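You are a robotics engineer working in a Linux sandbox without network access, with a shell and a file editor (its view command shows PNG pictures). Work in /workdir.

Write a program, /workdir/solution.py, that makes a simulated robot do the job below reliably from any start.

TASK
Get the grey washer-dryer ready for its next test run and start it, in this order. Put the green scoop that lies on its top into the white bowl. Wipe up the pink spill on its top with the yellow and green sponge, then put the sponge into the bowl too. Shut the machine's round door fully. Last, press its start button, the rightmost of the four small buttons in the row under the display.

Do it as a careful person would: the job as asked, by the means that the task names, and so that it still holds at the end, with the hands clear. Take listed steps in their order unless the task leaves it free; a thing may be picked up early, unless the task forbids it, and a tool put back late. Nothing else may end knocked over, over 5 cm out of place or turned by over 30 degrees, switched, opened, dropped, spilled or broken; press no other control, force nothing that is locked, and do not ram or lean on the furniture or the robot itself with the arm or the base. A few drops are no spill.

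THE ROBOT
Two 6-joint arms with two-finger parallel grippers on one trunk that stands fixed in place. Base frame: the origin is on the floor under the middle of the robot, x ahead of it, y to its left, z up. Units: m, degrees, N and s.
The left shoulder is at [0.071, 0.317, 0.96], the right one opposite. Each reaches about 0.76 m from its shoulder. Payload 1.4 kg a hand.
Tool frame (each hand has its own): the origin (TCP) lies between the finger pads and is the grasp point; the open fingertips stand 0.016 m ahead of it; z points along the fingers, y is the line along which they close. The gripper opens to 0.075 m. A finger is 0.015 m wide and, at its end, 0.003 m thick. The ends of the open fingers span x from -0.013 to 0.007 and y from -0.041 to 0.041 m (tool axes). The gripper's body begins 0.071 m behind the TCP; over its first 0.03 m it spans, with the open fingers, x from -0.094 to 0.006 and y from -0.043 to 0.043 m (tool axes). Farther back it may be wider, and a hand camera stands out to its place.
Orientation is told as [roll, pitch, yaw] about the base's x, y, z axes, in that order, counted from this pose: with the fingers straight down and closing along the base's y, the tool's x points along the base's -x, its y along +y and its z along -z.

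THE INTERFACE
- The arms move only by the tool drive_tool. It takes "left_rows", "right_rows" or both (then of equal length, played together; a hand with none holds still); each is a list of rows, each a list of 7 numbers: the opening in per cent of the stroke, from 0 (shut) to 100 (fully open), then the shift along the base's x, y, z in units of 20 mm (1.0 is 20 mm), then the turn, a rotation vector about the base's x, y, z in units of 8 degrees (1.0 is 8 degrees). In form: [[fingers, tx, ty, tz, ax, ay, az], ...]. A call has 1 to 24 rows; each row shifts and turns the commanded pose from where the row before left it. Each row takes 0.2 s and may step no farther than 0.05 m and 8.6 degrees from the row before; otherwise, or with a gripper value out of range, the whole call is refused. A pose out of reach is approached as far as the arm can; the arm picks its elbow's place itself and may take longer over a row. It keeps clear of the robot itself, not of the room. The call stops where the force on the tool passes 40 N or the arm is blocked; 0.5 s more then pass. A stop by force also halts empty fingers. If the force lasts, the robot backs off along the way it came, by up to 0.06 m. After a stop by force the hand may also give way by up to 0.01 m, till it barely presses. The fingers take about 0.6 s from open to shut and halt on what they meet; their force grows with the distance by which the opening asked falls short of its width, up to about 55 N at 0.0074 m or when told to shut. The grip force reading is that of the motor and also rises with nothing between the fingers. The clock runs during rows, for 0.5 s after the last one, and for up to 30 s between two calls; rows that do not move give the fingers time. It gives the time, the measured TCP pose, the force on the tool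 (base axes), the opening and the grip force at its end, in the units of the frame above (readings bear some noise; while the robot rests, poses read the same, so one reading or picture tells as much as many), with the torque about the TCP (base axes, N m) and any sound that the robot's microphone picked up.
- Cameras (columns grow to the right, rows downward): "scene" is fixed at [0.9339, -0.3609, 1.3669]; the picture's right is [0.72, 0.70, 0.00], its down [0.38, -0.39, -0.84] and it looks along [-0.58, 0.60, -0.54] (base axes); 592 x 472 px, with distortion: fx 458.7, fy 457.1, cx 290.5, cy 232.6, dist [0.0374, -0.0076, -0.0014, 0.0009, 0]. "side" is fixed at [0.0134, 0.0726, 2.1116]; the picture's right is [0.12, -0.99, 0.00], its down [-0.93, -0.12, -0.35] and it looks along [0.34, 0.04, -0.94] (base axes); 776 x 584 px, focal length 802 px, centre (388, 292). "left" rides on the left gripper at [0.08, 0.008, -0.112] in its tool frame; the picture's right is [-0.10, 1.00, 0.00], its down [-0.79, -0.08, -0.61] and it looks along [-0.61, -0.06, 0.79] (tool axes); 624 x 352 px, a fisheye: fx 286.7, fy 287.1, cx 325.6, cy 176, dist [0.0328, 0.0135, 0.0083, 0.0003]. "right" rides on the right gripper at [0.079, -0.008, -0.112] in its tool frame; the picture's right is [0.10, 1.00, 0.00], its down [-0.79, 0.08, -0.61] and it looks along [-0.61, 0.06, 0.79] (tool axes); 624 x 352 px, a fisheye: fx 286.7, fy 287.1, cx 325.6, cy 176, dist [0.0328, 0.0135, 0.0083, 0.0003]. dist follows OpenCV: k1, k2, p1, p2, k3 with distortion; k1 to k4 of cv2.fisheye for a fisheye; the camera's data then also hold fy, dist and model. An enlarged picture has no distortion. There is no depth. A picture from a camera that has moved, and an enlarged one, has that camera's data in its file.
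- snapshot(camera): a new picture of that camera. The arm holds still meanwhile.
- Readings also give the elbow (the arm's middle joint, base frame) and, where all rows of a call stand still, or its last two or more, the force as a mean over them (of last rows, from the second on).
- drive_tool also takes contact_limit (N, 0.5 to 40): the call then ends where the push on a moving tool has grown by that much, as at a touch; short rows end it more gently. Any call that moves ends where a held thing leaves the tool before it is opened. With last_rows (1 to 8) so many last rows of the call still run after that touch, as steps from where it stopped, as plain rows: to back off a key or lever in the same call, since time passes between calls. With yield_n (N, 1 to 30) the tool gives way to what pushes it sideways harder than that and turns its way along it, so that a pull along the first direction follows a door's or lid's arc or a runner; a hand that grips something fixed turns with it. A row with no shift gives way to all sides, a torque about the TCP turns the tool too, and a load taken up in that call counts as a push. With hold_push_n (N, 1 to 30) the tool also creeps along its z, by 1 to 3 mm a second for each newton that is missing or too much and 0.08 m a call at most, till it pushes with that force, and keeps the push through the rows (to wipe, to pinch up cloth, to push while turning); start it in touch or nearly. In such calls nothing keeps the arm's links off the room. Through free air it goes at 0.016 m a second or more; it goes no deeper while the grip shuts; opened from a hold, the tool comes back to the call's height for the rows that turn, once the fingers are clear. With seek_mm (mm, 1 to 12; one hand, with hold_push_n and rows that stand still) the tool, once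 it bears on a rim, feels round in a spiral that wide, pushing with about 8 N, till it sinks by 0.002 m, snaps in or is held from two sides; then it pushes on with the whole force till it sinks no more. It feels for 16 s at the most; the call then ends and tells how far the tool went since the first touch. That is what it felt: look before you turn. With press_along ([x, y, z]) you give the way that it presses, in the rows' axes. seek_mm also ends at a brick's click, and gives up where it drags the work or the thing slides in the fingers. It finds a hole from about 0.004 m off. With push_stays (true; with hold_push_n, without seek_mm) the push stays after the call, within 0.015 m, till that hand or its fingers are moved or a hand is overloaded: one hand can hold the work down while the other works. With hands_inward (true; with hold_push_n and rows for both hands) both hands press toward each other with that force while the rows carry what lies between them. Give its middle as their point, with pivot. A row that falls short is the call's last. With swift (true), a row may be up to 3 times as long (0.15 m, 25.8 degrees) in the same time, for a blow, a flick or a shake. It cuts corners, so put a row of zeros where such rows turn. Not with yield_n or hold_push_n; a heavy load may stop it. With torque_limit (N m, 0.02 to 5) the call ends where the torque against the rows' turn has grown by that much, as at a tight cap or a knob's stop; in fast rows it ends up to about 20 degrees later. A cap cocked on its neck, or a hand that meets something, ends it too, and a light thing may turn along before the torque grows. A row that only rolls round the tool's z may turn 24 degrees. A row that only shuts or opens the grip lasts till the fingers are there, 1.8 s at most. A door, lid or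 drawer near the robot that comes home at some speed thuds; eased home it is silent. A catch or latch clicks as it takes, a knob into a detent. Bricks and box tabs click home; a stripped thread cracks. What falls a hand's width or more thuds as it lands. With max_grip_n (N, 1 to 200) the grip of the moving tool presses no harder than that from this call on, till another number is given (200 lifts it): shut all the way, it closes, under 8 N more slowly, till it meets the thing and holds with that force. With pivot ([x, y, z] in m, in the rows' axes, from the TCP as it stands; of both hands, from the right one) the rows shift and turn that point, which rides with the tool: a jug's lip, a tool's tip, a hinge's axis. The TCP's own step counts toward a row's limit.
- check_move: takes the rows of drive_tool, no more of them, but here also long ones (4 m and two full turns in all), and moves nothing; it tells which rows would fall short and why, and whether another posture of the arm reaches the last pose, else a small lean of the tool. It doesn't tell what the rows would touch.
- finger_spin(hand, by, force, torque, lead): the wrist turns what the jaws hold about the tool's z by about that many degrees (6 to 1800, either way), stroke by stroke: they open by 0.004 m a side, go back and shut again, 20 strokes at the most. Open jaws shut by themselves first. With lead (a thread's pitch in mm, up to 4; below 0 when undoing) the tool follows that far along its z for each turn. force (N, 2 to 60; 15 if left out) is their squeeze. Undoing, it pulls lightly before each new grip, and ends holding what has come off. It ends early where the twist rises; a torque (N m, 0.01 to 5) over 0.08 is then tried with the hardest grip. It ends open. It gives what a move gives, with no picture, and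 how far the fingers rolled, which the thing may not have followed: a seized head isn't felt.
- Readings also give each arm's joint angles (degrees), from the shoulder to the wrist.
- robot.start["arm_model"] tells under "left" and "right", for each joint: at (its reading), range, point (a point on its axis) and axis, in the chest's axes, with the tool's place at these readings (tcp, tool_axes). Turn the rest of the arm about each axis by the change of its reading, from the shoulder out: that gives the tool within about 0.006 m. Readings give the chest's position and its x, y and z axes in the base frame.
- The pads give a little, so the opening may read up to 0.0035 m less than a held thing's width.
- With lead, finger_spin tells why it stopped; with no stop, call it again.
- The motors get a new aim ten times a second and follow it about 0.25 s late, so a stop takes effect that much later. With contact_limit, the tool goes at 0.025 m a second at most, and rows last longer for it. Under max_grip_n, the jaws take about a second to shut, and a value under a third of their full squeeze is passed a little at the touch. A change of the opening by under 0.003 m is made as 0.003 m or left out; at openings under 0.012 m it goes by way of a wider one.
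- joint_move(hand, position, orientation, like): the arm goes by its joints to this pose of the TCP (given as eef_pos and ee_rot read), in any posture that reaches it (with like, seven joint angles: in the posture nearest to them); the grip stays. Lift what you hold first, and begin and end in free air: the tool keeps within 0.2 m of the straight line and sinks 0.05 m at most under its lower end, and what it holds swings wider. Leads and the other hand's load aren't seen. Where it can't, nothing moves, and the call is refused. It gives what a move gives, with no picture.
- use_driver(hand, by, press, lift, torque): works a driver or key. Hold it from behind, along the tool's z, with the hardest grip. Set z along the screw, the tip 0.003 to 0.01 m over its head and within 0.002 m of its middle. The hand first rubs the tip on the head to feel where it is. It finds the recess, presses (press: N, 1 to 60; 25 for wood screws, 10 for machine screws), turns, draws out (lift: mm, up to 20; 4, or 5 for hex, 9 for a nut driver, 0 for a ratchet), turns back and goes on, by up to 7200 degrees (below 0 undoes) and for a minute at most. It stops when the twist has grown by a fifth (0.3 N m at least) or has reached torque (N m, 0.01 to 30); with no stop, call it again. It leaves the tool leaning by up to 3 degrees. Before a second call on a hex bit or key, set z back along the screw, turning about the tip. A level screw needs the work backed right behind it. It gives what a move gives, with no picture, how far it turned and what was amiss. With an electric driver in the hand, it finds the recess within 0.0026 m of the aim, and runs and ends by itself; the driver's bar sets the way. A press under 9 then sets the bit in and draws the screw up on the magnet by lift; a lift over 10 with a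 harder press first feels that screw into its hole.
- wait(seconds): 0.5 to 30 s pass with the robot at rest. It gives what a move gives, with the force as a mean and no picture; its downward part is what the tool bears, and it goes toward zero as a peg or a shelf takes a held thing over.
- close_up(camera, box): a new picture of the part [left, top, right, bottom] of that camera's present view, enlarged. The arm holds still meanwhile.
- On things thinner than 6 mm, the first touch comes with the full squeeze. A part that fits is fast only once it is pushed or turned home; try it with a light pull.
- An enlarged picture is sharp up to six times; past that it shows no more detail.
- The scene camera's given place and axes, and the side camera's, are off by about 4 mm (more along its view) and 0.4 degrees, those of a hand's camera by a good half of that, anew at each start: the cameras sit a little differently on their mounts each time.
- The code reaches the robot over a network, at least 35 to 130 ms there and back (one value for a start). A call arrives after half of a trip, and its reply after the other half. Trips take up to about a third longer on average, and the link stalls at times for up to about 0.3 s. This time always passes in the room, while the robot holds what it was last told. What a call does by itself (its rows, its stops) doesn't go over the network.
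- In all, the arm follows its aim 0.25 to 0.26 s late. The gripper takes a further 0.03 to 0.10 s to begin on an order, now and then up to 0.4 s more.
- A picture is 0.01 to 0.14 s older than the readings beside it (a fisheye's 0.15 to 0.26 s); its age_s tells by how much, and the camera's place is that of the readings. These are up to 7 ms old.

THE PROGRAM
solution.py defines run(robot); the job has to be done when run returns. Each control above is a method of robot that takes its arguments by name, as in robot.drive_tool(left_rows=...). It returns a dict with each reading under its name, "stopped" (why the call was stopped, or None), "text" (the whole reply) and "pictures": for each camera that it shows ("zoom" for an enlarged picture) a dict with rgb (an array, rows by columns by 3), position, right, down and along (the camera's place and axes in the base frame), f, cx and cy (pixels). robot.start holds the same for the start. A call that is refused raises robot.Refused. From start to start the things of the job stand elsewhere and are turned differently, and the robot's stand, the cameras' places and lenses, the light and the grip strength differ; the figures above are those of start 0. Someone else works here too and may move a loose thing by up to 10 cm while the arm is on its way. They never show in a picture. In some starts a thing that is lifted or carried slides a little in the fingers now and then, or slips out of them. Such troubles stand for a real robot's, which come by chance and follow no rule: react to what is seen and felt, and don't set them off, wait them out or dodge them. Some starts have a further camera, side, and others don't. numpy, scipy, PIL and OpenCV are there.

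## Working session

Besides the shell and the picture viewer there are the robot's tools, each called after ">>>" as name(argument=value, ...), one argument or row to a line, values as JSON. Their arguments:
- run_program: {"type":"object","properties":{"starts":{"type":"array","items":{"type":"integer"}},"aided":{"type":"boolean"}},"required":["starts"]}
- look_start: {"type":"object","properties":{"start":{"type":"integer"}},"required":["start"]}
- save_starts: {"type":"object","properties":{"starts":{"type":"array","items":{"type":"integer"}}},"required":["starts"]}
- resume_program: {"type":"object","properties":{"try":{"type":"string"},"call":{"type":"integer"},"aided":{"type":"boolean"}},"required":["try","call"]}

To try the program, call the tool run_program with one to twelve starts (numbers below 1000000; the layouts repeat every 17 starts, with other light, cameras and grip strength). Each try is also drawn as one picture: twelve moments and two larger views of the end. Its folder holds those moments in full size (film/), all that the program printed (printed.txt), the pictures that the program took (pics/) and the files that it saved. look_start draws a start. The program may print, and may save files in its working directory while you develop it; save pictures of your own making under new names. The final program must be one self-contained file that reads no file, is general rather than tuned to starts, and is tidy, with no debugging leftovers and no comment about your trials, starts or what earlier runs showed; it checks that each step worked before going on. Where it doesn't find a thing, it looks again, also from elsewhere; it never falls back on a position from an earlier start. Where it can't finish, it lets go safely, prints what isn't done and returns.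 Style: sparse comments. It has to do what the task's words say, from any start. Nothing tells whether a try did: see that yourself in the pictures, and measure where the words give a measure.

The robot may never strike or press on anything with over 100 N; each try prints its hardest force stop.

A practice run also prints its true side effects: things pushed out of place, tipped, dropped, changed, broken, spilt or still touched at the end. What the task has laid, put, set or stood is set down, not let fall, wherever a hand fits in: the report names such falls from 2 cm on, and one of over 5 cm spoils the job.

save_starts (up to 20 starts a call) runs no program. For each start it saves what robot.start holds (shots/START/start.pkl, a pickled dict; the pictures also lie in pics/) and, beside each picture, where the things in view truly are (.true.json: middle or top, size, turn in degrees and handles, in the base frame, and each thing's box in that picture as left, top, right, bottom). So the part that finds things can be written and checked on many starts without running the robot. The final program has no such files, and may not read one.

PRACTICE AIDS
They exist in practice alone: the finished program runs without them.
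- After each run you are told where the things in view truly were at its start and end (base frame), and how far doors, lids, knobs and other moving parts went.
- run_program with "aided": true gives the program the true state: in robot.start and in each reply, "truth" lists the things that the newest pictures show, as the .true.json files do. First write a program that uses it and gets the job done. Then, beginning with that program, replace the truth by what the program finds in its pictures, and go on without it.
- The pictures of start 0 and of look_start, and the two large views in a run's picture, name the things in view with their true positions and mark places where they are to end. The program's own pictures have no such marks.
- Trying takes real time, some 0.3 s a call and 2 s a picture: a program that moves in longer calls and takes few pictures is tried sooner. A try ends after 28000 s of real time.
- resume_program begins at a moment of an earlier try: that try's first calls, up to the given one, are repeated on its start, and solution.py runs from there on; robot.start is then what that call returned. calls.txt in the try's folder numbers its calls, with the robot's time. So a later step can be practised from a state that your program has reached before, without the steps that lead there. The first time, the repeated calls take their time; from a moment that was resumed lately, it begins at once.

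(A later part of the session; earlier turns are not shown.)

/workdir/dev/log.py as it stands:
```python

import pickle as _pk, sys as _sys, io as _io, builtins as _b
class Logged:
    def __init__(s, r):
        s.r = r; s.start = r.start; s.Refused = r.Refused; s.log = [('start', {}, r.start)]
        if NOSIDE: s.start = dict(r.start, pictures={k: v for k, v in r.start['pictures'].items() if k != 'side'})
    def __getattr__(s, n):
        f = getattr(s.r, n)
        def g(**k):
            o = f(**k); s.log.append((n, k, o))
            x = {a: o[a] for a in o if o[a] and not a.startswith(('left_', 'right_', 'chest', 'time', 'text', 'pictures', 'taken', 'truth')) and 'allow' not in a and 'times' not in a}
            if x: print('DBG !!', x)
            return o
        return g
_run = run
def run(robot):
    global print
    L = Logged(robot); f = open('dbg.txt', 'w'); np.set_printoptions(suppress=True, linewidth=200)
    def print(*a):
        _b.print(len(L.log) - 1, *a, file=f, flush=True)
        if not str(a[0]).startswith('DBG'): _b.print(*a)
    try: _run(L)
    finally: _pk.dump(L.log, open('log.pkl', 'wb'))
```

```bash
cd /workdir && ls && wc -l src/*.py && cat mk.sh && cat src/00_head.py src/10_kin.py src/20_view.py
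```

```text
__pycache__
dev
mk.sh
mont.py
pics
runs
shots
solution.py
src
start0
tr.py
   69 src/00_head.py
   59 src/10_kin.py
  115 src/20_view.py
   66 src/30_machine.py
  183 src/40_things.py
  170 src/50_arm.py
  189 src/60_plan.py
  205 src/70_top.py
  157 src/80_front.py
   10 src/90_run.py
 1223 total
#!/bin/bash
cd /workdir; (cat src/*.py; echo "NOSIDE=${1:-0}"; cat $2 dev/log.py) > solution.py; python3 -m py_compile solution.py
"""Clear and wipe the washer-dryer's top, shut its door and press its start button."""
import copy
import itertools
from collections import namedtuple

import cv2
import numpy as np
from scipy import ndimage
from scipy.optimize import least_squares
from scipy.spatial.transform import Rotation

UP = np.array([0.0, 0.0, 1.0])
FINGERTIP = np.array([-0.002, 0.0, 0.0165])
STROKE = 0.075
TOP_Z = 0.852
TOP_SIZE = 0.596


class Failed(Exception):
    pass


def unit(v):
    return v / np.linalg.norm(v, axis=-1, keepdims=True)


def wrap(degrees, period=360):
    return (degrees + period / 2) % period - period / 2


def euler(order, *degrees):
    angles = np.stack(np.broadcast_arrays(*degrees), -1)
    flat = Rotation.from_euler(order, angles.reshape(-1, len(order)), degrees=True).as_matrix()
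    return flat.reshape(angles.shape[:-1] + (3, 3))


def pose(position=(0, 0, 0), axes=np.eye(3)):
    position = np.asarray(position, float)
    T = np.zeros(np.broadcast_shapes(position.shape[:-1], axes.shape[:-2]) + (4, 4))
    T[..., :3, :3], T[..., :3, 3], T[..., 3, 3] = axes, position, 1
    return T


def inv(T):
    return np.linalg.inv(T)


def apply(T, points):
    points = np.asarray(points, float)
    shift = T[..., :3, 3] if T.ndim == 2 or points.ndim == 1 else T[..., None, :3, 3]
    return points @ np.swapaxes(T[..., :3, :3], -1, -2) + shift


def shifted(T, by):
    return pose(by) @ T


def nudged(T, twist):
    """T shifted by twist[:3] and turned about its own origin by the rotation vector twist[3:]."""
    return pose(T[:3, 3] + twist[:3], Rotation.from_rotvec(twist[3:]).as_matrix() @ T[:3, :3])


def twist_between(A, B):
    return np.r_[B[:3, 3] - A[:3, 3], Rotation.from_matrix(B[:3, :3] @ A[:3, :3].T).as_rotvec()]


def tool_axes(yaw, lean, roll=0):
    """Fingers down, their tips then swung by lean toward the heading yaw and by roll sideways."""
    return euler("ZXY", yaw, roll, 180 - np.asarray(lean, float))


class Chain:
    """Closed-form kinematics of a yaw, three pitches, a sideways wrist joint and a roll."""

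    def __init__(self, model, chest):
        point = apply(chest, model["point"])
        axis = unit(np.array(model["axis"])[5:] @ chest[:3, :3].T)
        tool = chest @ pose(model["tcp"], np.array(model["tool_axes"]).T)
        wrist = point[6] + axis[1] * ((point[5] - point[6]) @ axis[1])
        self.base = np.r_[point[0, :2], point[1, 2]]
        links = np.diff([self.base, point[1], point[3], point[4], wrist], axis=0)
        self.lengths = np.linalg.norm(links, axis=1)
        self.wrist = apply(inv(tool), wrist)
        crook = model["at"][3] - np.degrees(np.arccos(unit(links[1]) @ unit(links[2])))
        limits = np.array(model["range"])[[0, 1, 3, 4, 5, 6]]
        limits[0] = np.sort(limits[0] * np.sign(model["axis"][0][2]))
        limits[2] = np.maximum(limits[2] - crook, 14)
        limits[3] += crook
        limits[4] -= limits[4].mean()
        self.limits = limits

    def _in_plane(self, T):
        """The arm plane's yaw, the tool's axes and pitch in it, and the wrist's place from the shoulder."""
        R = T[..., :3, :3]
        w = T[..., :3, 3] + R @ self.wrist - self.base
        yaw = np.degrees(np.arctan2(w[..., 1], w[..., 0]))
        M = euler("z", -yaw) @ R
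        pitch = np.arctan2(M[..., 0, 2], M[..., 2, 2]) % (2 * np.pi)
        r = np.hypot(w[..., 0], w[..., 1]) - self.lengths[0] - self.lengths[3] * np.sin(pitch)
        return yaw, M, pitch, r, w[..., 2] - self.lengths[3] * np.cos(pitch)

    def overreach(self, T):
        return np.maximum(np.hypot(*self._in_plane(T)[3:]) - self.lengths[1:3].sum(), 0)

    def joints(self, T):
        yaw, M, pitch, r, h = self._in_plane(T)
        side = -np.arcsin(np.clip(M[..., 1, 2], -1, 1))
        roll = np.arctan2(M[..., 1, 0], M[..., 1, 1])
        upper, fore = self.lengths[1:3]
        bend = np.arccos(np.clip((r * r + h * h - upper ** 2 - fore ** 2) / (2 * upper * fore), -1, 1))
        lift = np.arctan2(r, h) - np.arctan2(fore * np.sin(bend), upper + fore * np.cos(bend))
        return np.stack([yaw, *np.degrees([lift, bend, pitch - lift - bend, side, roll])], -1)

    def skeleton(self, q):
        """Shoulder, elbow, wrist pitch joint and wrist centre."""
        tilt = np.radians(np.concatenate([90 + 0 * q[..., :1], np.cumsum(q[..., 1:4], -1)], -1))
        r, h = np.cumsum(self.lengths * np.sin(tilt), -1), np.cumsum(self.lengths * np.cos(tilt), -1)
        yaw = np.radians(q[..., :1])
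        return self.base + np.stack([r * np.cos(yaw), r * np.sin(yaw), h], -1)

    def tool(self, q):
        R = euler("ZYX", q[..., 0], q[..., 1:4].sum(-1), q[..., 4]) @ euler("z", q[..., 5])
        return pose(self.skeleton(q)[..., 3, :] - R @ self.wrist, R)

    def slack(self, T):
        """Degrees left to the nearest joint limit; negative where T is out of reach."""
        q = self.joints(T)
        return np.minimum(q - self.limits[:, 0], self.limits[:, 1] - q).min(-1)


class View:
    """A picture with its lens and the camera's pose T; hidden marks the pixels that show the hand."""

    def __init__(self, picture):
        self.rgb = cv2.GaussianBlur(np.asarray(picture["rgb"], np.float32), (0, 0), 0.8) + 1
        axes = np.array([picture["right"], picture["down"], picture["along"]], float).T
        self.T = pose(picture["position"], Rotation.from_matrix(axes).as_matrix())
        self.focal = np.array([picture["f"], picture.get("fy", picture["f"])], float)
        self.centre = np.array([picture["cx"], picture["cy"]]) - 0.5
        self.fisheye = picture.get("model") == "fisheye"
        self.dist = picture.get("dist", np.zeros(5))
        self.size = np.array(self.rgb.shape[1::-1])
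        self.hidden = np.zeros(self.rgb.shape[:2], bool)

    def _bend(self, xy):
        r2 = np.minimum((xy ** 2).sum(-1, keepdims=True), 2.0)
        if self.fisheye:
            return xy * np.polyval([*self.dist[3::-1], 1], r2)
        k1, k2, p1, p2, k3 = self.dist
        p = np.array([p2, p1])
        return xy * (np.polyval([k3, k2, k1, 1], r2) + 2 * np.clip(xy @ p, -0.1, 0.1)[..., None]) + r2 * p

    def project(self, points, T=None):
        q = apply(inv(self.T if T is None else T), points)
        if self.fisheye:
            r = np.linalg.norm(q[..., :2], axis=-1, keepdims=True) + 1e-12
            xy = q[..., :2] * np.arctan2(r, q[..., 2:]) / r
        else:
            xy = q[..., :2] / np.maximum(q[..., 2:], 1e-3)
        return self._bend(xy) * self.focal + self.centre

    def rays(self, pixels):
        xy = bent = (np.asarray(pixels, float) - self.centre) / self.focal
        for _ in range(12):
            xy = xy + bent - self._bend(xy)
        r = np.linalg.norm(xy, axis=-1, keepdims=True) + 1e-12
        depth = r / np.tan(r) if self.fisheye else np.ones_like(r)
        return unit(np.concatenate([xy, depth], -1)) @ self.T[:3, :3].T

    def on_level(self, pixels, z):
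        d = self.rays(pixels)
        return self.T[:3, 3] + d * (z - self.T[2, 3]) / np.minimum(d[..., 2:], -1e-3)

    def at(self, pixels, image=None):
        image = np.asarray(self.rgb if image is None else image, np.float32)
        grid = np.clip(pixels, -9, 9999).astype(np.float32).reshape(-1, pixels.shape[-2], 2)
        return cv2.remap(image, grid, None, cv2.INTER_LINEAR).reshape(pixels.shape[:-1] + image.shape[2:])

    def shows(self, pixels):
        return self.at(pixels, ~self.hidden) > 0.99


def chroma(rgb):
    """Red against green and yellow against blue, whatever the brightness."""
    r, g, b = np.moveaxis(np.log(rgb + 8), -1, 0)
    return np.stack([r - g, (r + g) / 2 - b], -1)


def top_step(inner, outer, white):
    """How much two neighbouring colours look like the rim of the machine's top, from 0 to 1."""
    bright_in, bright_out = np.log(inner.mean(-1) + 8), np.log(outer.mean(-1) + 8)
    tint_in, tint_out = (np.linalg.norm(chroma(c) - chroma(white), axis=-1) for c in (inner, outer))
    step = np.maximum(bright_in - bright_out + 1.5 * (tint_out - tint_in), 0)
    dull = np.maximum(np.log(white.mean() + 8) - bright_in, 0)
    return step / (step + 0.12) * np.exp(-(dull / 0.35) ** 2 - (tint_in / 0.12) ** 2)


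def align(view, points, along, outward, strength, pivot, spread, reach):
    """Move the camera so that known edge points fall on the picture's edges.

    spread is the covariance of the twist about pivot, reach the search width in pixels.
    Returns the twist, its information matrix and the number of points that agree.
    """
    mount, twist = inv(pivot) @ view.T, np.zeros(6)
    root, random = np.linalg.cholesky(spread), np.random.default_rng(0)

    def pixels(of, t):
        return view.project(of, nudged(pivot, t) @ mount)

    for width in (reach, 5, 3):
        here = pixels(points, twist)
        normal = unit(pixels(points + 1e-3 * along, twist) - here + 1e-9)[:, ::-1] * [1, -1]
        normal *= np.sign(((pixels(points + 1e-3 * outward, twist) - here) * normal).sum(1))[:, None]
        slope = np.stack([((pixels(points, twist + 1e-3 * d) - here) * normal).sum(1) / 1e-3 for d in root.T], 1)
        offsets = np.arange(-width - 2, width + 2.1, 0.5)
        line = here[:, None] + offsets[:, None] * normal[:, None]
        colour, shown, offsets = view.at(line), view.shows(line), offsets[4:-4]
        score = strength(colour[:, :-8], colour[:, 8:]) * (shown[:, :-8] & shown[:, 8:])
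        sharp = np.linalg.norm(colour[:, 5:-3] - colour[:, 3:-5], axis=-1)
        use = score.max(1) > 0.15
        if use.sum() < 12:
            return np.zeros(6), np.zeros((6, 6)), 0
        score, sharp, slope, rows = score[use], sharp[use], slope[use], np.arange(use.sum())
        score *= sharp >= ndimage.maximum_filter1d(sharp, 5, axis=1)
        now = np.linalg.solve(root, twist)
        steps = random.normal(size=(1500, 6)) if width > 5 else np.zeros((1, 6))
        for blur in (8, 5, 3, 2, 1.2) if width > 5 else (2, 1.2):
            near = score[:, None, :] * np.exp(-0.5 * ((offsets[:, None] - offsets) / blur) ** 2).astype(np.float32)
            value, target = near.max(2), offsets[near.argmax(2)]
            for _ in range(3):
                index = np.clip(np.rint((steps @ slope.T + width) * 2), 0, len(offsets) - 1).astype(int)
                weight = value[rows, index]
                best = np.argsort(0.5 * ((steps + now) ** 2).sum(1) - weight.sum(1))[:150]
                weighted = weight[best, None, :] * slope.T / blur ** 2
                wanted = weighted @ target[rows, index[best]][..., None] - now[:, None]
                steps = np.linalg.solve(weighted @ slope + np.eye(6), wanted)[..., 0]
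        twist = twist + root @ steps[0]
    information = inv(root).T @ (weighted[0] @ slope) @ inv(root)
    return twist, information, int((weight[best[0]] > 0.15).sum())


def spread_of(metres, degrees):
    return np.diag(np.repeat([metres, np.radians(degrees)], 3) ** 2)
```

```bash
cd /workdir && cat src/30_machine.py src/40_things.py
```

```text
class Machine:
    """Its frame T sits at the middle of the top's front edge: x to the right, y into it, z up."""

    def __init__(self, T):
        self.T = T

    def point(self, x, y, z):
        return apply(self.T, np.stack(np.broadcast_arrays(x, y, z), -1))

    def grid(self, step, z=0.0):
        ticks = np.arange(step / 2, TOP_SIZE, step)
        return self.point(ticks - TOP_SIZE / 2, ticks[:, None], z)

    def inset(self, points):
        """How far inside the top's outline the points lie."""
        local = apply(inv(self.T), points)
        return TOP_SIZE / 2 - np.maximum(abs(local[..., 0]), abs(local[..., 1] - TOP_SIZE / 2))

    def white(self, view):
        pixels = view.project(self.grid(0.02)[2:-2, 2:-2])
        colours = view.at(pixels)[view.shows(pixels)]
        if len(colours) < 10:
            return np.full(3, 180.0)
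        level = colours.mean(1)
        return np.median(colours[level >= 0.7 * np.percentile(level, 85)], 0)

    def align(self, view, pivot, spread, reach):
        turns = euler("z", np.repeat([0, 90, 180, 270], 50))
        run = np.tile(np.linspace(-0.48, 0.48, 50), 4)[:, None]
        along, outward = turns[:, :, 0] @ self.T[:3, :3].T, turns[:, :, 1] @ self.T[:3, :3].T
        points = self.point(0, TOP_SIZE / 2, -0.001) + TOP_SIZE * (outward / 2 + run * along)
        white = self.white(view)
        return align(view, points, along, outward, lambda a, b: top_step(a, b, white), pivot, spread, reach)


def find_machine(views):
    """The bright square at the top's height that has green things on it; its front faces the robot."""
    step, found = 0.006, []
    ticks, side = np.arange(-0.9, 0.9, step), round(TOP_SIZE / step)
    for yaw in np.arange(0, 90, 1.5):
        frame = pose([0.6, 0, TOP_Z], euler("z", yaw))
        plane = apply(frame, np.stack(np.broadcast_arrays(ticks[:, None], ticks, 0), -1))
        score, green = 0, 0
        for view in views:
            pixels = view.project(plane)
            colour, shown = view.at(pixels), view.shows(pixels)
            tint = chroma(colour)
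            pale = np.log(np.maximum(colour.mean(-1), 70)) - 1.5 * np.linalg.norm(tint, axis=-1)
            green = green + ndimage.uniform_filter(1.0 * (tint[..., 0] < -0.3), side)
            for axis in (0, 1):
                rise = ndimage.correlate1d(pale, [-0.5, -0.5, 0, 0.5, 0.5], axis) * ndimage.minimum_filter(shown, 5)
                for sign in (1, -1):
                    edge = ndimage.uniform_filter1d(np.clip(sign * rise, 0, 0.2), side, 1 - axis)
                    score = score + np.roll(edge, sign * (side // 2), axis)
        score = score * np.where(green > 5e-4, 1, 0.4) / len(views)
        found.append((score.max(), yaw, *plane.reshape(-1, 3)[score.argmax()]))
    score, yaw, *middle = max(found)
    if score < 0.2:
        return None
    away = np.degrees(np.arctan2(middle[1], middle[0])) - 90
    machine = Machine(pose(middle, euler("z", away + wrap(yaw - away, 90))) @ pose([0, -TOP_SIZE / 2, 0]))
    loose = spread_of(0.004, 0.4) + np.diag([0.02, 0.02, 0, 0, 0, 0.03]) ** 2
    twist = np.mean([machine.align(view, machine.T, loose, 15)[0] for view in views], 0)
    return Machine(nudged(machine.T, -twist * [1, 1, 0, 0, 0, 1]))


def ring(radius, z, count=20):
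    a = np.linspace(0, 2 * np.pi, count, endpoint=False)
    return np.stack(np.broadcast_arrays(radius * np.cos(a), radius * np.sin(a), z), -1)


def lattice(xs, ys, zs):
    return np.stack(np.meshgrid(xs, ys, zs), -1).reshape(-1, 3)


class Bowl:
    PROFILE = np.array([[0, 0.006], [0.05, 0.006], [0.07, 0.025], [0.081, 0.05], [0.087, 0.1]])
    RADIUS, HEIGHT = PROFILE[-1]

    def __init__(self, xy):
        self.foot = np.array([*xy[:2], TOP_Z])

    def off_axis(self, points):
        return np.linalg.norm((points - self.foot)[..., :2], axis=-1)

    def distance(self, points):
        r, h, gap = self.off_axis(points), points[..., 2] - TOP_Z, np.inf
        for (r0, h0), (dr, dh) in zip(self.PROFILE, np.diff(self.PROFILE, axis=0)):
            t = np.clip(((r - r0) * dr + (h - h0) * dh) / (dr * dr + dh * dh), 0, 1)
            gap = np.minimum(gap, np.hypot(r - r0 - t * dr, h - h0 - t * dh))
        return gap

    def drop(self, points):
        """How far the points lie above the bowl's inner surface."""
        return points[..., 2] - TOP_Z - np.interp(self.off_axis(points), *self.PROFILE.T)

    def outline(self, view, rim_only=False):
        rings = np.vstack([ring(r, h, 36) for r, h in self.PROFILE[-1 if rim_only else 1:]])
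        return hull_mask(view, [rings + self.foot])


def hull_mask(view, parts, grow=0):
    mask = np.zeros(view.hidden.shape, np.uint8)
    for points in parts:
        pixels = np.clip(np.rint(view.project(points)), -3000, 3000).astype(np.int32)
        cv2.fillConvexPoly(mask, cv2.convexHull(pixels), 1)
    return cv2.dilate(mask, np.ones((2 * grow + 1,) * 2, np.uint8)) > 0


def find_bowl(views, machine):
    """The place on the top where a circle of the rim's size and height follows an edge all round."""
    spokes = ring(1.0, 0.0, 72)

    def support(middles):
        total, count = 0, 0
        for view in views:
            rim = middles[:, None] + Bowl.RADIUS * spokes
            here = view.project(rim)
            along = unit(np.roll(here, 1, 1) - np.roll(here, -1, 1) + 1e-9)
            across = along[..., ::-1] * [1, -1]
            grey = np.log(view.rgb.mean(-1) + 8)
            a, b, c = (view.at(here + k * across, grey) for k in (-2, 0, 2))
            d, e = (view.at(here + k * along, grey) for k in (-2, 2))
            edge = np.maximum(np.maximum(2 * b - a - c, 0) + abs(a - c) - 2 * abs(d - e), 0)
            seen = view.shows(here) & (b > np.log(0.45 * machine.white(view).mean()))
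            total, count = total + (edge / (edge + 0.04) * seen).sum(1), count + seen.sum(1)
        return total / (count + 20 * len(views))

    middles = machine.grid(0.006, Bowl.HEIGHT)[6:-6, 6:-6].reshape(-1, 3)
    for span, keep in ((0.004, 12), (0.001, 1)):
        near = np.linspace(-span, span, 5)
        middles = (middles[np.argsort(-support(middles))[:keep], None] + lattice(near, near, [0])).reshape(-1, 3)
    score = support(middles)
    return Bowl(middles[score.argmax()]) if score.max() > 0.25 else None


# The fingers close on point along axis; they may be turned by leeway (degrees) and raised by play.
Grip = namedtuple("Grip", "point axis width leeway play cost")


class Thing:
    """A loose thing: its convex parts, the ways it can lie and be gripped, and its pose T when last seen."""

    def __init__(self, name, parts, lies, hues, grips, squeeze):
        self.name, self.parts, self.lies, self.hues = name, parts, lies, hues
        self.grips, self.squeeze = grips, squeeze
        self.points = np.vstack(parts)
        self.T = None

    def distance(self, points):
        local, gaps = apply(inv(self.T), points), []
        for part in self.parts:
            out = np.maximum(part.min(0) - local, local - part.max(0))
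            gaps.append(np.linalg.norm(np.maximum(out, 0), axis=-1) + np.minimum(out.max(-1), 0))
        return np.min(gaps, 0)

    def pixels(self, view, machine):
        white = machine.white(view)
        red, green, blue = np.moveaxis(view.rgb / white, -1, 0)
        tint = np.stack([green - red, green - blue], -1) / (green[..., None] + 0.06)
        soft = cv2.GaussianBlur(tint, (0, 0), 1.2)
        hue = np.degrees(np.arctan2(soft[..., 1], soft[..., 0]))
        mask = (np.linalg.norm(tint, axis=-1) > 0.19) & (hue > self.hues[0]) & (hue < self.hues[1])
        return ndimage.binary_opening(mask & ~view.hidden, np.ones((2, 2)))

    def misfit(self, T, eye, rays):
        """How far the rays pass outside the outline of the thing at T, in radians."""
        ahead = unit(rays.mean(0))
        side = unit(np.cross(ahead, [0.3, 0.5, 0.1]))
        basis = np.stack([side, np.cross(ahead, side), ahead], 1)
        seen, gaps = rays @ basis, []
        seen = seen[:, :2] / seen[:, 2:]
        for part in self.parts:
            flat = (apply(T, part) - eye) @ basis
            flat = flat[:, :2] / np.maximum(flat[:, 2:], 0.01)
            hull = flat[cv2.convexHull(flat.astype(np.float32), returnPoints=False)[:, 0]]
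            normals = unit(np.roll(hull, -1, 0) - hull + 1e-12)[:, ::-1] * [1, -1]
            gaps.append((seen @ normals.T - (hull * normals).sum(1)).max(1))
        return np.min(gaps, 0)

    def fit(self, view, blob, guesses, spread):
        """The pose near one of the guesses whose outline matches the blob, and their overlap."""
        contours = cv2.findContours(blob.astype(np.uint8), cv2.RETR_EXTERNAL, cv2.CHAIN_APPROX_NONE)[0]
        edge = np.vstack(contours)[:, 0]
        edge = edge[::max(1, len(edge) // 120)]
        free = ndimage.binary_erosion(~view.hidden, iterations=2)[edge[:, 1], edge[:, 0]]
        rays, fits = view.rays(edge), []
        for guess in guesses:
            def residuals(x):
                gap = self.misfit(nudged(guess, x * spread), view.T[:3, 3], rays) * view.focal[0] + 0.5
                return np.r_[np.where(gap > 0, gap / (1 + gap ** 2) ** 0.2, free * np.arcsinh(gap)), 2 * x]

            result = least_squares(residuals, np.zeros(6), max_nfev=25, ftol=1e-3)
            T = nudged(guess, result.x * spread)
            model = hull_mask(view, [apply(T, part) for part in self.parts]) & ~view.hidden
            fits.append(((model & blob).sum() / (model | blob).sum(), T))
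        return max(fits, key=lambda fit: fit[0])

    def find(self, view, machine):
        """Its pose on the machine's top and how well that matches the picture."""
        mask = self.pixels(view, machine)
        labels, count = ndimage.label(ndimage.binary_dilation(mask, iterations=2))
        sizes, best = np.bincount(labels[mask], minlength=count + 1), (0, None)
        for label in np.argsort(-sizes)[:8]:
            blob = ndimage.binary_fill_holes(ndimage.binary_closing(mask & (labels == label)))
            if blob.sum() < 40:
                break
            middle = view.on_level(np.argwhere(blob).mean(0)[::-1], TOP_Z + 0.02)
            area = blob.sum() * (np.linalg.norm(middle - view.T[:3, 3]) / view.focal[0]) ** 2
            if machine.inset(middle) < 0 or not 3e-4 < area < 0.016:
                continue
            for rank, lie in enumerate(self.lies):
                if best[0] > 0.87:
                    break
                middle[2] = TOP_Z - (self.points @ lie.T)[:, 2].min()
                guesses = pose(middle, euler("z", np.arange(0, 360, 45)) @ lie)
                match, T = self.fit(view, blob, guesses, np.array([0.03, 0.03, 0.0015, 0, 0, 1.0]))
                best = max(best, (match - 0.04 * (rank > 0), T), key=lambda fit: fit[0])
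        return best


def make_scoop():
    cup = np.vstack([ring(0.021, 0.014), ring(0.0175, -0.014)]) - [0.025, 0, 0]
    handle = lattice(np.linspace(-0.005, 0.068, 8), [-0.0075, 0.0075], [0.011, 0.014])
    lies = [np.eye(3), euler("x", 180), euler("xy", 83, 8), euler("xy", -83, 8), euler("y", 18)]
    grips = [Grip([0.02, 0, 0.0125], [0, 1, 0], 0.015, 25, 0, 0), Grip([0.02, 0, 0.0125], [0, 0, 1], 0.003, 25, 0.005, 1),
             Grip([-0.025, 0, 0.004], [0, 1, 0], 0.041, 25, 0.008, 6), Grip([-0.025, 0, 0], [0, 0, 1], 0.028, 15, 0.008, 3)]
    return Thing("scoop", [cup, handle], lies, (0, 31), grips, 25)


def make_sponge():
    corners = lattice([-0.0385, 0, 0.0385], [-0.0235, 0.0235], [-0.0155, 0.0155])
    block = (corners[:, None] + ring(0.0085, 0, 8)).reshape(-1, 3)
    grips = [Grip([0, 0, 0], [0, 1, 0], 0.064, 1, 0.012, 0), Grip([0, 0, 0], [0, 0, 1], 0.031, 8, 0.012, 0)]
    return Thing("sponge", [block], [np.eye(3), euler("x", 90), euler("y", 90)], (31, 116), grips, 20)


def find_spill(view, machine):
    """Over a 2 mm grid on the top: which cells the picture shows, and which of them are pink."""
    pixels = view.project(machine.grid(0.002))
    colour = view.at(pixels) / machine.white(view)
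    red, green, blue = np.moveaxis(np.log(colour + 0.02), -1, 0)
    seen = view.shows(pixels) & (colour.mean(-1) > 0.4) & (red - green > -0.12) & (green - blue < 0.2)
    seen = ndimage.binary_erosion(seen, iterations=2)
    pink = (red + blue) / 2 - green
    pink -= np.median(pink[seen]) if seen.any() else 0
    return seen, ndimage.binary_opening(seen & (pink > 0.045) & (red - green > 0.05), np.ones((2, 2)))
```

```bash
cd /workdir && cat src/50_arm.py src/60_plan.py
```

```text
def polyline(corners, step):
    corners = np.asarray(corners, float)
    pieces = [np.linspace(a, b, int(np.linalg.norm(b - a) / step) + 1, endpoint=False)
              for a, b in zip(corners, corners[1:])]
    return np.vstack(pieces + [corners[-1:]])


def both_fingers(points, width):
    return [(np.asarray(points) + [0, width / 2, 0]) * [1, sign, 1] for sign in (1, -1)]


def hand_parts(width):
    """The fingers and the gripper's body as convex point sets in the tool frame."""
    tip = lattice([-0.007, 0.007], [0, 0.003], [0.017])
    waist = lattice([-0.032, 0.007], [0, 0.008], [-0.011])
    root = lattice([-0.075, 0.007], [0, 0.024], [-0.048, -0.065])
    body = lattice([-0.1, 0.007], [-0.043 - width / 4, 0.043 + width / 4], [-0.06, -0.085])
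    return both_fingers(np.vstack([tip, waist]), width) + both_fingers(np.vstack([waist, root]), width) + [body]


def hand_balls(width):
    """The whole hand with its camera as rows of x, y, z and radius."""
    inner = polyline([[0.007, 0, -0.03], [0.007, 0, 0.016], [-0.008, 0, 0.016], [-0.05, 0, -0.03]], 0.008)
    outer = polyline([[0.007, 0.023, -0.05], [0.007, 0.008, -0.011], [0.007, 0.003, 0.016], [-0.008, 0.003, 0.016],
                      [-0.055, 0.016, -0.035], [-0.098, 0.023, -0.052]], 0.01)
    half = max(0.043, width / 2 + 0.023) - 0.005
    rails = [polyline([[0.002, y, z], [-0.095, y, z], [-0.095, -y, z], [0.002, -y, z], [0.002, y, z]], 0.012)
             for y, z in ((half, -0.063), (0.038, -0.078), (0.038, -0.094))]
    groups = [(np.vstack(both_fingers(np.vstack([inner, outer]), width)), 0.0), (np.vstack(rails), 0.006),
              (polyline([[-0.044, 0, -0.1], [-0.044, 0, -0.19]], 0.02), 0.031),
              (polyline([[-0.01, 0, -0.122], [0.075, 0, -0.122]], 0.008), 0.007),
              (lattice([0.087], [-0.008, 0.008], [-0.122]), 0.017)]
    return np.vstack([np.c_[points, np.full(len(points), radius)] for points, radius in groups])


def camera_mount(view, width):
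    """The camera's pose in the tool frame, corrected by where it sees the fingers' outline."""
    edges = [([0.006, 0.0032, 0.0125], [0.006, 0.0072, -0.0095], [0, 1, 0], 8),
             ([0.006, 0.0092, -0.0155], [0.006, 0.0212, -0.0455], [0, 1, 0], 12),
             ([-0.010, 0, 0.0105], [-0.048, 0, -0.0295], [0, -1, 0], 12),
             ([0.005, 0.0010, 0.0165], [0.005, 0.0020, 0.0165], [0, 0, 1], 6)]
    points = np.vstack([np.linspace(a, b, n) for a, b, _, n in edges])
    along = np.vstack([[unit(np.subtract(b, a))] * n for a, b, _, n in edges])
    outward = np.vstack([[out] * n for _, _, out, n in edges])

    def dark_inside(inner, outer):
        step = np.maximum(np.log((outer + 8) / (inner + 8)).max(-1), 0)
        return step / (step + 0.25)

    mirrored = [np.vstack(both_fingers(*pair)) for pair in ((points, width), (along, 0), (outward, 0))]
    return nudged(view.T, align(view, *mirrored, dark_inside, view.T, spread_of(0.0025, 0.25), 16)[0])


class Arm:
    """One arm. Poses are where the hand truly is; aim and reading are in the motors' own terms."""

    ROW = np.repeat([0.02, np.radians(8)], 3)

    def __init__(self, robot, side):
        start = robot.start
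        self.robot, self.side = robot, side
        self.chain = Chain(start["arm_model"][side], pose(start["chest position"], np.array(start["chest axes"]).T))
        self.note(start)
        self.aim, self.opening = self.reading, self.width
        self.held, self.in_hand = None, None
        view = View(start["pictures"][side])
        view.T = inv(self.reading) @ view.T
        self.mount = camera_mount(view, self.width)
        # The reading's error: an offset in each joint, and a twist in the base frame.
        self.error = np.zeros(12)
        self.spread = np.diag(np.r_[0.7, 0.7, 0.7, 2, 2, 2, [0.007] * 3, [0.015] * 3] ** 2)

    def note(self, reply):
        axes = euler("xyz", *reply[self.side + "_ee_rot"]) @ np.diag([-1.0, 1, -1])
        self.reading = pose(reply[self.side + "_eef_pos"], axes)
        self.width = reply[self.side + "_width"]
        self.force = np.array(reply[self.side + "_contact_force"])

    def error_basis(self, T):
        moved = self.chain.tool(self.chain.joints(T) + np.vstack([np.zeros(6), np.eye(6)]))
        return np.c_[np.transpose([twist_between(moved[0], M) for M in moved[1:]]), np.eye(6)]

    def offset(self, T):
        return self.error_basis(T) @ self.error

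    @property
    def T(self):
        return nudged(self.reading, self.offset(self.reading))

    def nominal(self, T):
        offset = self.offset(T.reshape(-1, 4, 4)[0])
        return pose(T[..., :3, 3] - offset[:3], Rotation.from_rotvec(-offset[3:]).as_matrix() @ T[..., :3, :3])

    def slack(self, T):
        return self.chain.slack(self.nominal(T))

    def strain(self, options):
        slack = self.slack(options)
        return (short_of(slack, 12) / 5) ** 2 + 20 * short_of(slack, 5) + 4000 * self.chain.overreach(options)

    def own_pixels(self, view):
        parts = hand_parts(self.width) + ([apply(self.in_hand, p) for p in self.held.parts] if self.held else [])
        return hull_mask(view, [apply(view.T @ inv(self.mount), part) for part in parts], 3)

    def body_parts(self):
        joints = self.chain.skeleton(self.chain.joints(self.reading))
        cube = lattice(*[[-0.04, 0.04]] * 3)
        links = [np.vstack([a + cube, b + cube]) for a, b in zip(joints, joints[1:])]
        return links + [apply(self.T, part) for part in hand_parts(self.width)]

    def locate(self, view, match):
        """Place a hand picture by match, which aligns it with known edges, and learn the error from it."""
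        view.T = self.T @ self.mount
        view.hidden = self.own_pixels(view) | (view.rgb.max(-1) < 6)
        self.spread[6:, 6:] += spread_of(0.0012, 0.25)
        H = self.error_basis(self.reading)
        expected = H @ self.spread @ H.T
        reach = int(np.clip(1000 * np.sqrt(expected.diagonal().max()), 14, 45))
        twist, information, count = match(view, self.T, expected, reach)
        if count >= 25:
            gain = self.spread @ H.T @ inv(expected)
            self.error = self.error + gain @ twist
            self.spread = self.spread - gain @ (expected - inv(inv(expected) + information)) @ gain.T
            view.T = self.T @ self.mount
        return view

    def look(self, match):
        return self.locate(View(self.robot.snapshot(camera=self.side)["pictures"][self.side]), match)

    def drive(self, aims, rest=2, **options):
        """Command a list of closely spaced poses; returns the last reply."""
        aims = [self.aim, *aims]
        steps = [twist_between(a, b) / self.ROW for a, b in zip(aims, aims[1:])] + [np.zeros(6)] * rest
        rows = [[float(np.clip(100 * self.opening / STROKE, 0, 100)), *map(float, step)] for step in steps]
        for first in range(0, len(rows), 24):
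            reply = self.robot.drive_tool(**{self.side + "_rows": rows[first:first + 24]}, **options)
            self.note(reply)
            if reply["stopped"] or "out of reach" in reply["text"]:
                self.aim = self.reading
                return reply
        self.aim = aims[-1]
        return reply

    def between(self, start, goal, pace):
        """Poses on the joints' straight way from start to goal, about pace apart."""
        a, b = self.chain.joints(start), self.chain.joints(goal)
        count = int(max(np.linalg.norm((goal - start)[:3, 3]), 0.006 * np.linalg.norm(b - a)) / pace) + 1
        return list(self.chain.tool(np.linspace(a, b, count + 1)[1:]))

    def move(self, poses, pace=0.025, **options):
        aims = [self.aim]
        for T in poses:
            if self.slack(T) < -1:
                raise Failed(f"the {self.side} arm cannot reach far enough")
            aims += self.between(aims[-1], self.nominal(T), pace)
        return self.drive(aims[1:], **options)

    def settle(self, T, within=0.002):
        """Work off the lag that friction and weight leave between the command and the hand."""
        for _ in range(4):
            lag = twist_between(self.T, T)
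            if np.linalg.norm(lag[:3]) < within:
                break
            self.drive([nudged(self.aim, 0.85 * lag / max(1, np.linalg.norm(lag / self.ROW) * 1.5))], rest=1)

    def grip(self, opening, **options):
        self.opening = opening
        return self.drive([], rest=6, **options)


def short_of(value, wanted):
    return np.maximum(wanted - value, 0)


def refine(cost, T, metres, degrees, rounds=6):
    """A cheaper pose near T by random search; returns it with its cost."""
    random, scale = np.random.default_rng(1), np.r_[np.broadcast_to(metres, 3), [np.radians(degrees)] * 3]
    for _ in range(rounds):
        twists = random.normal(size=(120, 6)) * scale * np.linspace(0, 1.3, 120)[:, None]
        options = pose(T[:3, 3] + twists[:, :3], Rotation.from_rotvec(twists[:, 3:]).as_matrix() @ T[:3, :3])
        costs = cost(options)
        T, scale = options[costs.argmin()], scale * 0.8
        if costs.min() < 1e-6:
            break
    return T, costs.min()


def apart(options, T, metres, degrees):
    turn = ((options[..., :3, :3] - T[:3, :3]) ** 2).sum((-1, -2)) / 2
    return ((options[..., :3, 3] - T[:3, 3]) ** 2).sum(-1) / metres ** 2 + turn / np.radians(degrees) ** 2


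class Planner:
    """Poses and ways for one arm over the machine's top, clear of the bowl and the loose things."""

    CRUISE = TOP_Z + Bowl.HEIGHT + 0.018

    def __init__(self, arm, bowl, things, width=None):
        self.arm, self.bowl = arm, bowl
        self.things = [thing for thing in things if thing.T is not None and thing is not arm.held]
        self.hand = hand_balls(arm.width if width is None else width)
        self.load = apply(arm.in_hand, arm.held.points) if arm.held else np.zeros((0, 3))
        self.balls = np.vstack([self.hand, np.pad(self.load, ((0, 0), (0, 1)))])

    def room(self, options, balls=None, top=True):
        balls = self.balls if balls is None else balls
        points = apply(options, balls[:, :3])
        gaps = [solid.distance(points) for solid in [self.bowl, *self.things]] + [points[..., 2] - TOP_Z] * top
        return (np.min(gaps, 0) - balls[:, 3]).min(-1)

    def lowest(self, options):
        return (apply(options, self.balls[:, :3])[..., 2] - self.balls[:, 3]).min(-1)

    def ascent(self, T, height=None):
        """Poses that raise the hand from T by height, or else until all of it is over the bowl's rim."""
        way, room = [T], min(self.room(T), 0.012)
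        while len(way) <= height / 0.012 if height else self.lowest(way[-1]) < self.CRUISE:
            if len(way) > 25:
                raise Failed("the hand has no way up")
            wish, room = shifted(way[-1], 0.012 * UP), min(room + 0.002, 0.016)
            room = min(room, max(self.room(wish), 0.003)) if height else room

            def cost(options):
                return (apart(options, wish, 0.005, 5) + (short_of(options[:, 2, 3], wish[2, 3]) / 0.002) ** 2
                        + self.arm.strain(options) + (short_of(self.room(options), room) / 0.002) ** 2)

            way.append(refine(cost, wish, 0.004, 3, 5)[0])
        return way

    def crossing(self, start, goal, depth=3):
        """Poses that lead from start to goal, bent upward where the straight way would be too low."""
        arm = self.arm
        way = np.array([start] + [nudged(T, arm.offset(T)) for T in arm.between(*map(arm.nominal, (start, goal)), 0.015)])
        floor = min(self.CRUISE, self.lowest(start), self.lowest(goal))
        if depth == 0 or self.lowest(way).min() > floor - 0.004:
            return [goal]
        middle = way[len(way) // 2]

        def cost(options):
            low = short_of(self.lowest(options), floor + 0.01)
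            return apart(options, middle, 0.03, 15) + self.arm.strain(options) + (low / 0.002) ** 2

        via = refine(cost, middle, 0.02, 6)[0]
        return self.crossing(start, via, depth - 1) + self.crossing(via, goal, depth - 1)

    def route(self, goal):
        up, down = self.ascent(self.arm.T), self.ascent(goal)
        return up[1:] + self.crossing(up[-1], down[-1]) + down[-2::-1]

    def viewpoint(self, view, points, distance, avoid=()):
        """A high pose from which the hand's camera has a free view of the points, unlike the poses to avoid."""
        free = ndimage.distance_transform_edt(np.pad(~self.arm.own_pixels(view)[1:-1, 25:-25], ((1, 1), (25, 25))))
        middle, random, count = points.mean(0), np.random.default_rng(2), 2500
        now = self.arm.chain.joints(self.arm.reading)

        def cost(options):
            cameras = options @ self.arm.mount
            pixels, eye = view.project(points, cameras), cameras[:, :3, 3]
            span = np.linalg.norm(eye - middle, axis=1)
            sight = middle + np.linspace(0.15, 1, 30)[:, None] * (eye - middle)[:, None]
            joints = self.arm.chain.joints(options)
            return (((short_of(view.at(pixels, free), 30) / 8) ** 2).mean(1) + ((span - distance) / 0.08) ** 2
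                    + (((pixels.mean(1) - view.centre) / 200) ** 2).sum(1) + (2.5 - 2.5 * (eye - middle)[:, 2] / span) ** 2
                    + (short_of(self.bowl.distance(sight).min(1), 0.025) / 0.008) ** 2
                    + (short_of(self.lowest(options), self.CRUISE + 0.004) / 0.002) ** 2 + self.arm.strain(options)
                    + (((joints - now) / 90) ** 2).sum(1) + (joints[:, 4] / 40) ** 2
                    + sum(6 * np.exp(-apart(options, T, 0.08, 40)) for T in avoid))

        heading = np.degrees(np.arctan2(*(middle - self.arm.chain.base)[1::-1]))
        axes = tool_axes(heading + random.uniform(-100, 100, count), random.uniform(-20, 50, count), random.normal(0, 12, count))
        options = pose(middle + random.uniform([-0.25, -0.2, 0.1], [0.15, 0.2, 0.26], (count, 3)), axes)
        options = options[np.argsort(self.arm.strain(options), kind="stable")[:600]]
        return refine(cost, options[cost(options).argmin()], 0.03, 10, 8)[0]

    def grasp(self, thing, lean):
        """The best reachable grasp of the thing, near the given lean, and the grip that it uses."""
        found = []
        for grip in thing.grips:
            axis, point = thing.T[:3, :3] @ grip.axis, apply(thing.T, grip.point)
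            if abs(axis[2]) > 0.5:
                continue
            square = np.degrees(np.arctan2(-axis[0], axis[1]))
            flip, off, leans, roll = (a.ravel() for a in np.meshgrid(
                [0, 180], grip.leeway * np.linspace(-2, 2, 13), np.arange(-9, 55, 3), np.arange(-20, 21, 5)))
            options = pose(point, tool_axes(square + flip + off, leans, roll)) @ pose([0.004, 0, -0.002])
            tips = apply(options, self.hand[self.hand[:, 2] > 0.01, :3])[..., 2].min(1)
            raised = short_of(tips, TOP_Z + 0.009)
            options[:, 2, 3] += raised
            cost = (grip.cost + (off / grip.leeway) ** 2 + ((leans - lean) / 20) ** 2 + (roll / 10) ** 2
                    + (short_of(grip.play, raised) / 0.006) ** 2 + self.arm.strain(options)
                    + (self.arm.chain.joints(options)[:, 5] / 150) ** 2)
            few = np.argsort(cost)[:250]
            room = self.room(options[few], self.hand[self.hand[:, 3] > 0])
            cost = cost[few] + (short_of(room, 0.018) / 0.004) ** 2 + (short_of(self.room(options[few]), 0.004) / 0.002) ** 2
            found.append((cost.min(), options[few[cost.argmin()]], grip))
        cost, T, grip = min(found, key=lambda entry: entry[0], default=(np.inf, None, None))
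        if cost > 60:
            raise Failed(f"there is no way to grasp the {thing.name}")
        return T, grip

    def placing(self, floor):
        """The pose that rests the held thing lowest in the bowl, whose contents come up to floor."""
        bowl, arm = self.bowl, self.arm

        def gap(options):
            load = apply(options, self.load)
            return np.minimum(bowl.drop(load), load[..., 2] - floor).min(1)

        def rested(options):
            return shifted(options, -gap(options)[:, None] * UP)

        def cost(options):
            load, lack = apply(options, self.load), gap(options)
            return ((load[..., 2].mean(1) - floor) / 0.004 + (bowl.off_axis(load).max(1) / 0.03) ** 2 + self.arm.strain(options)
                    + (short_of(lack, 0) / 0.001) ** 2 + (short_of(self.room(options, self.hand), 0.012) / 0.003) ** 2
                    + (arm.chain.joints(options)[:, 5] / 100) ** 2)

        grid = lattice(np.arange(-180, 180, 15), np.arange(-10, 55, 6), np.arange(-20, 21, 10))
        options = pose(bowl.foot, tool_axes(*grid.T)) @ pose(-(self.load.min(0) + self.load.max(0)) / 2)
        options = rested(options)
        options = options[np.argsort(self.arm.strain(options), kind="stable")[:500]]
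        T, price = min((refine(cost, options[i], 0.008, 5, 10) for i in np.argsort(cost(options))[:3]), key=lambda fit: fit[1])
        if price > 80:
            raise Failed("the hand cannot reach into the bowl")
        return T

    def strokes(self, resting, dirt, machine):
        """Straight lanes, as tool poses, that slide the held sponge, lying as at resting, over the dirt."""
        to_tool, middle = inv(self.arm.in_hand), (dirt.min(0) + dirt.max(0)) / 2
        now, plans = self.arm.chain.joints(self.arm.reading), []
        for turn in range(0, 360, 15):
            axes = euler("z", turn) @ resting[:3, :3]
            body = self.arm.held.points @ axes.T
            for forward in axes.T[abs(axes[2]) < 0.5]:
                forward = unit(forward * [1, 1, 0])
                sideways = np.cross(UP, forward)
                depth, breadth = (body @ forward).max(), (body @ sideways).max() - 0.016
                ahead, aside = (dirt - middle) @ forward, (dirt - middle) @ sideways
                count = int(np.ptp(aside) / (2 * breadth)) + 1
                run = np.arange(ahead.min() - depth - 0.006, ahead.max() + depth + 0.012, 0.008)
                lanes, rubbed, strain = [], np.zeros(len(dirt)), 0
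                for lane in aside.min() + (np.arange(count) + 0.5) * np.ptp(aside) / count:
                    places = middle + lane * sideways + run[:, None] * forward - body[:, 2].min() * UP
                    options = pose(places, axes) @ to_tool
                    good = ((self.room(options, top=False) > 0.013) & (machine.inset(places) > 0.02)
                            & (self.arm.slack(options) > 8) & (self.arm.slack(shifted(options, 0.04 * UP)) > 6))
                    labels, runs = ndimage.label(good)
                    good = labels == 1 + np.bincount(labels, minlength=2)[1:].argmax()
                    if runs and good.sum() > 2:
                        lanes.append(options[good])
                        rubbed += (abs(aside - lane) < breadth + 0.006) * (abs(ahead - run[good, None]) < depth - 0.006).sum(0)
                        strain = max(strain, (((self.arm.chain.joints(options[good]) - now) / 250) ** 2).sum(1).max())
                if lanes:
                    plans.append((20 * (short_of(rubbed, 5) / 5).mean() + 0.3 * count + strain, lanes))
        if not plans:
            raise Failed("the sponge cannot reach the spill")
        return min(plans, key=lambda plan: plan[0])[1]
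```

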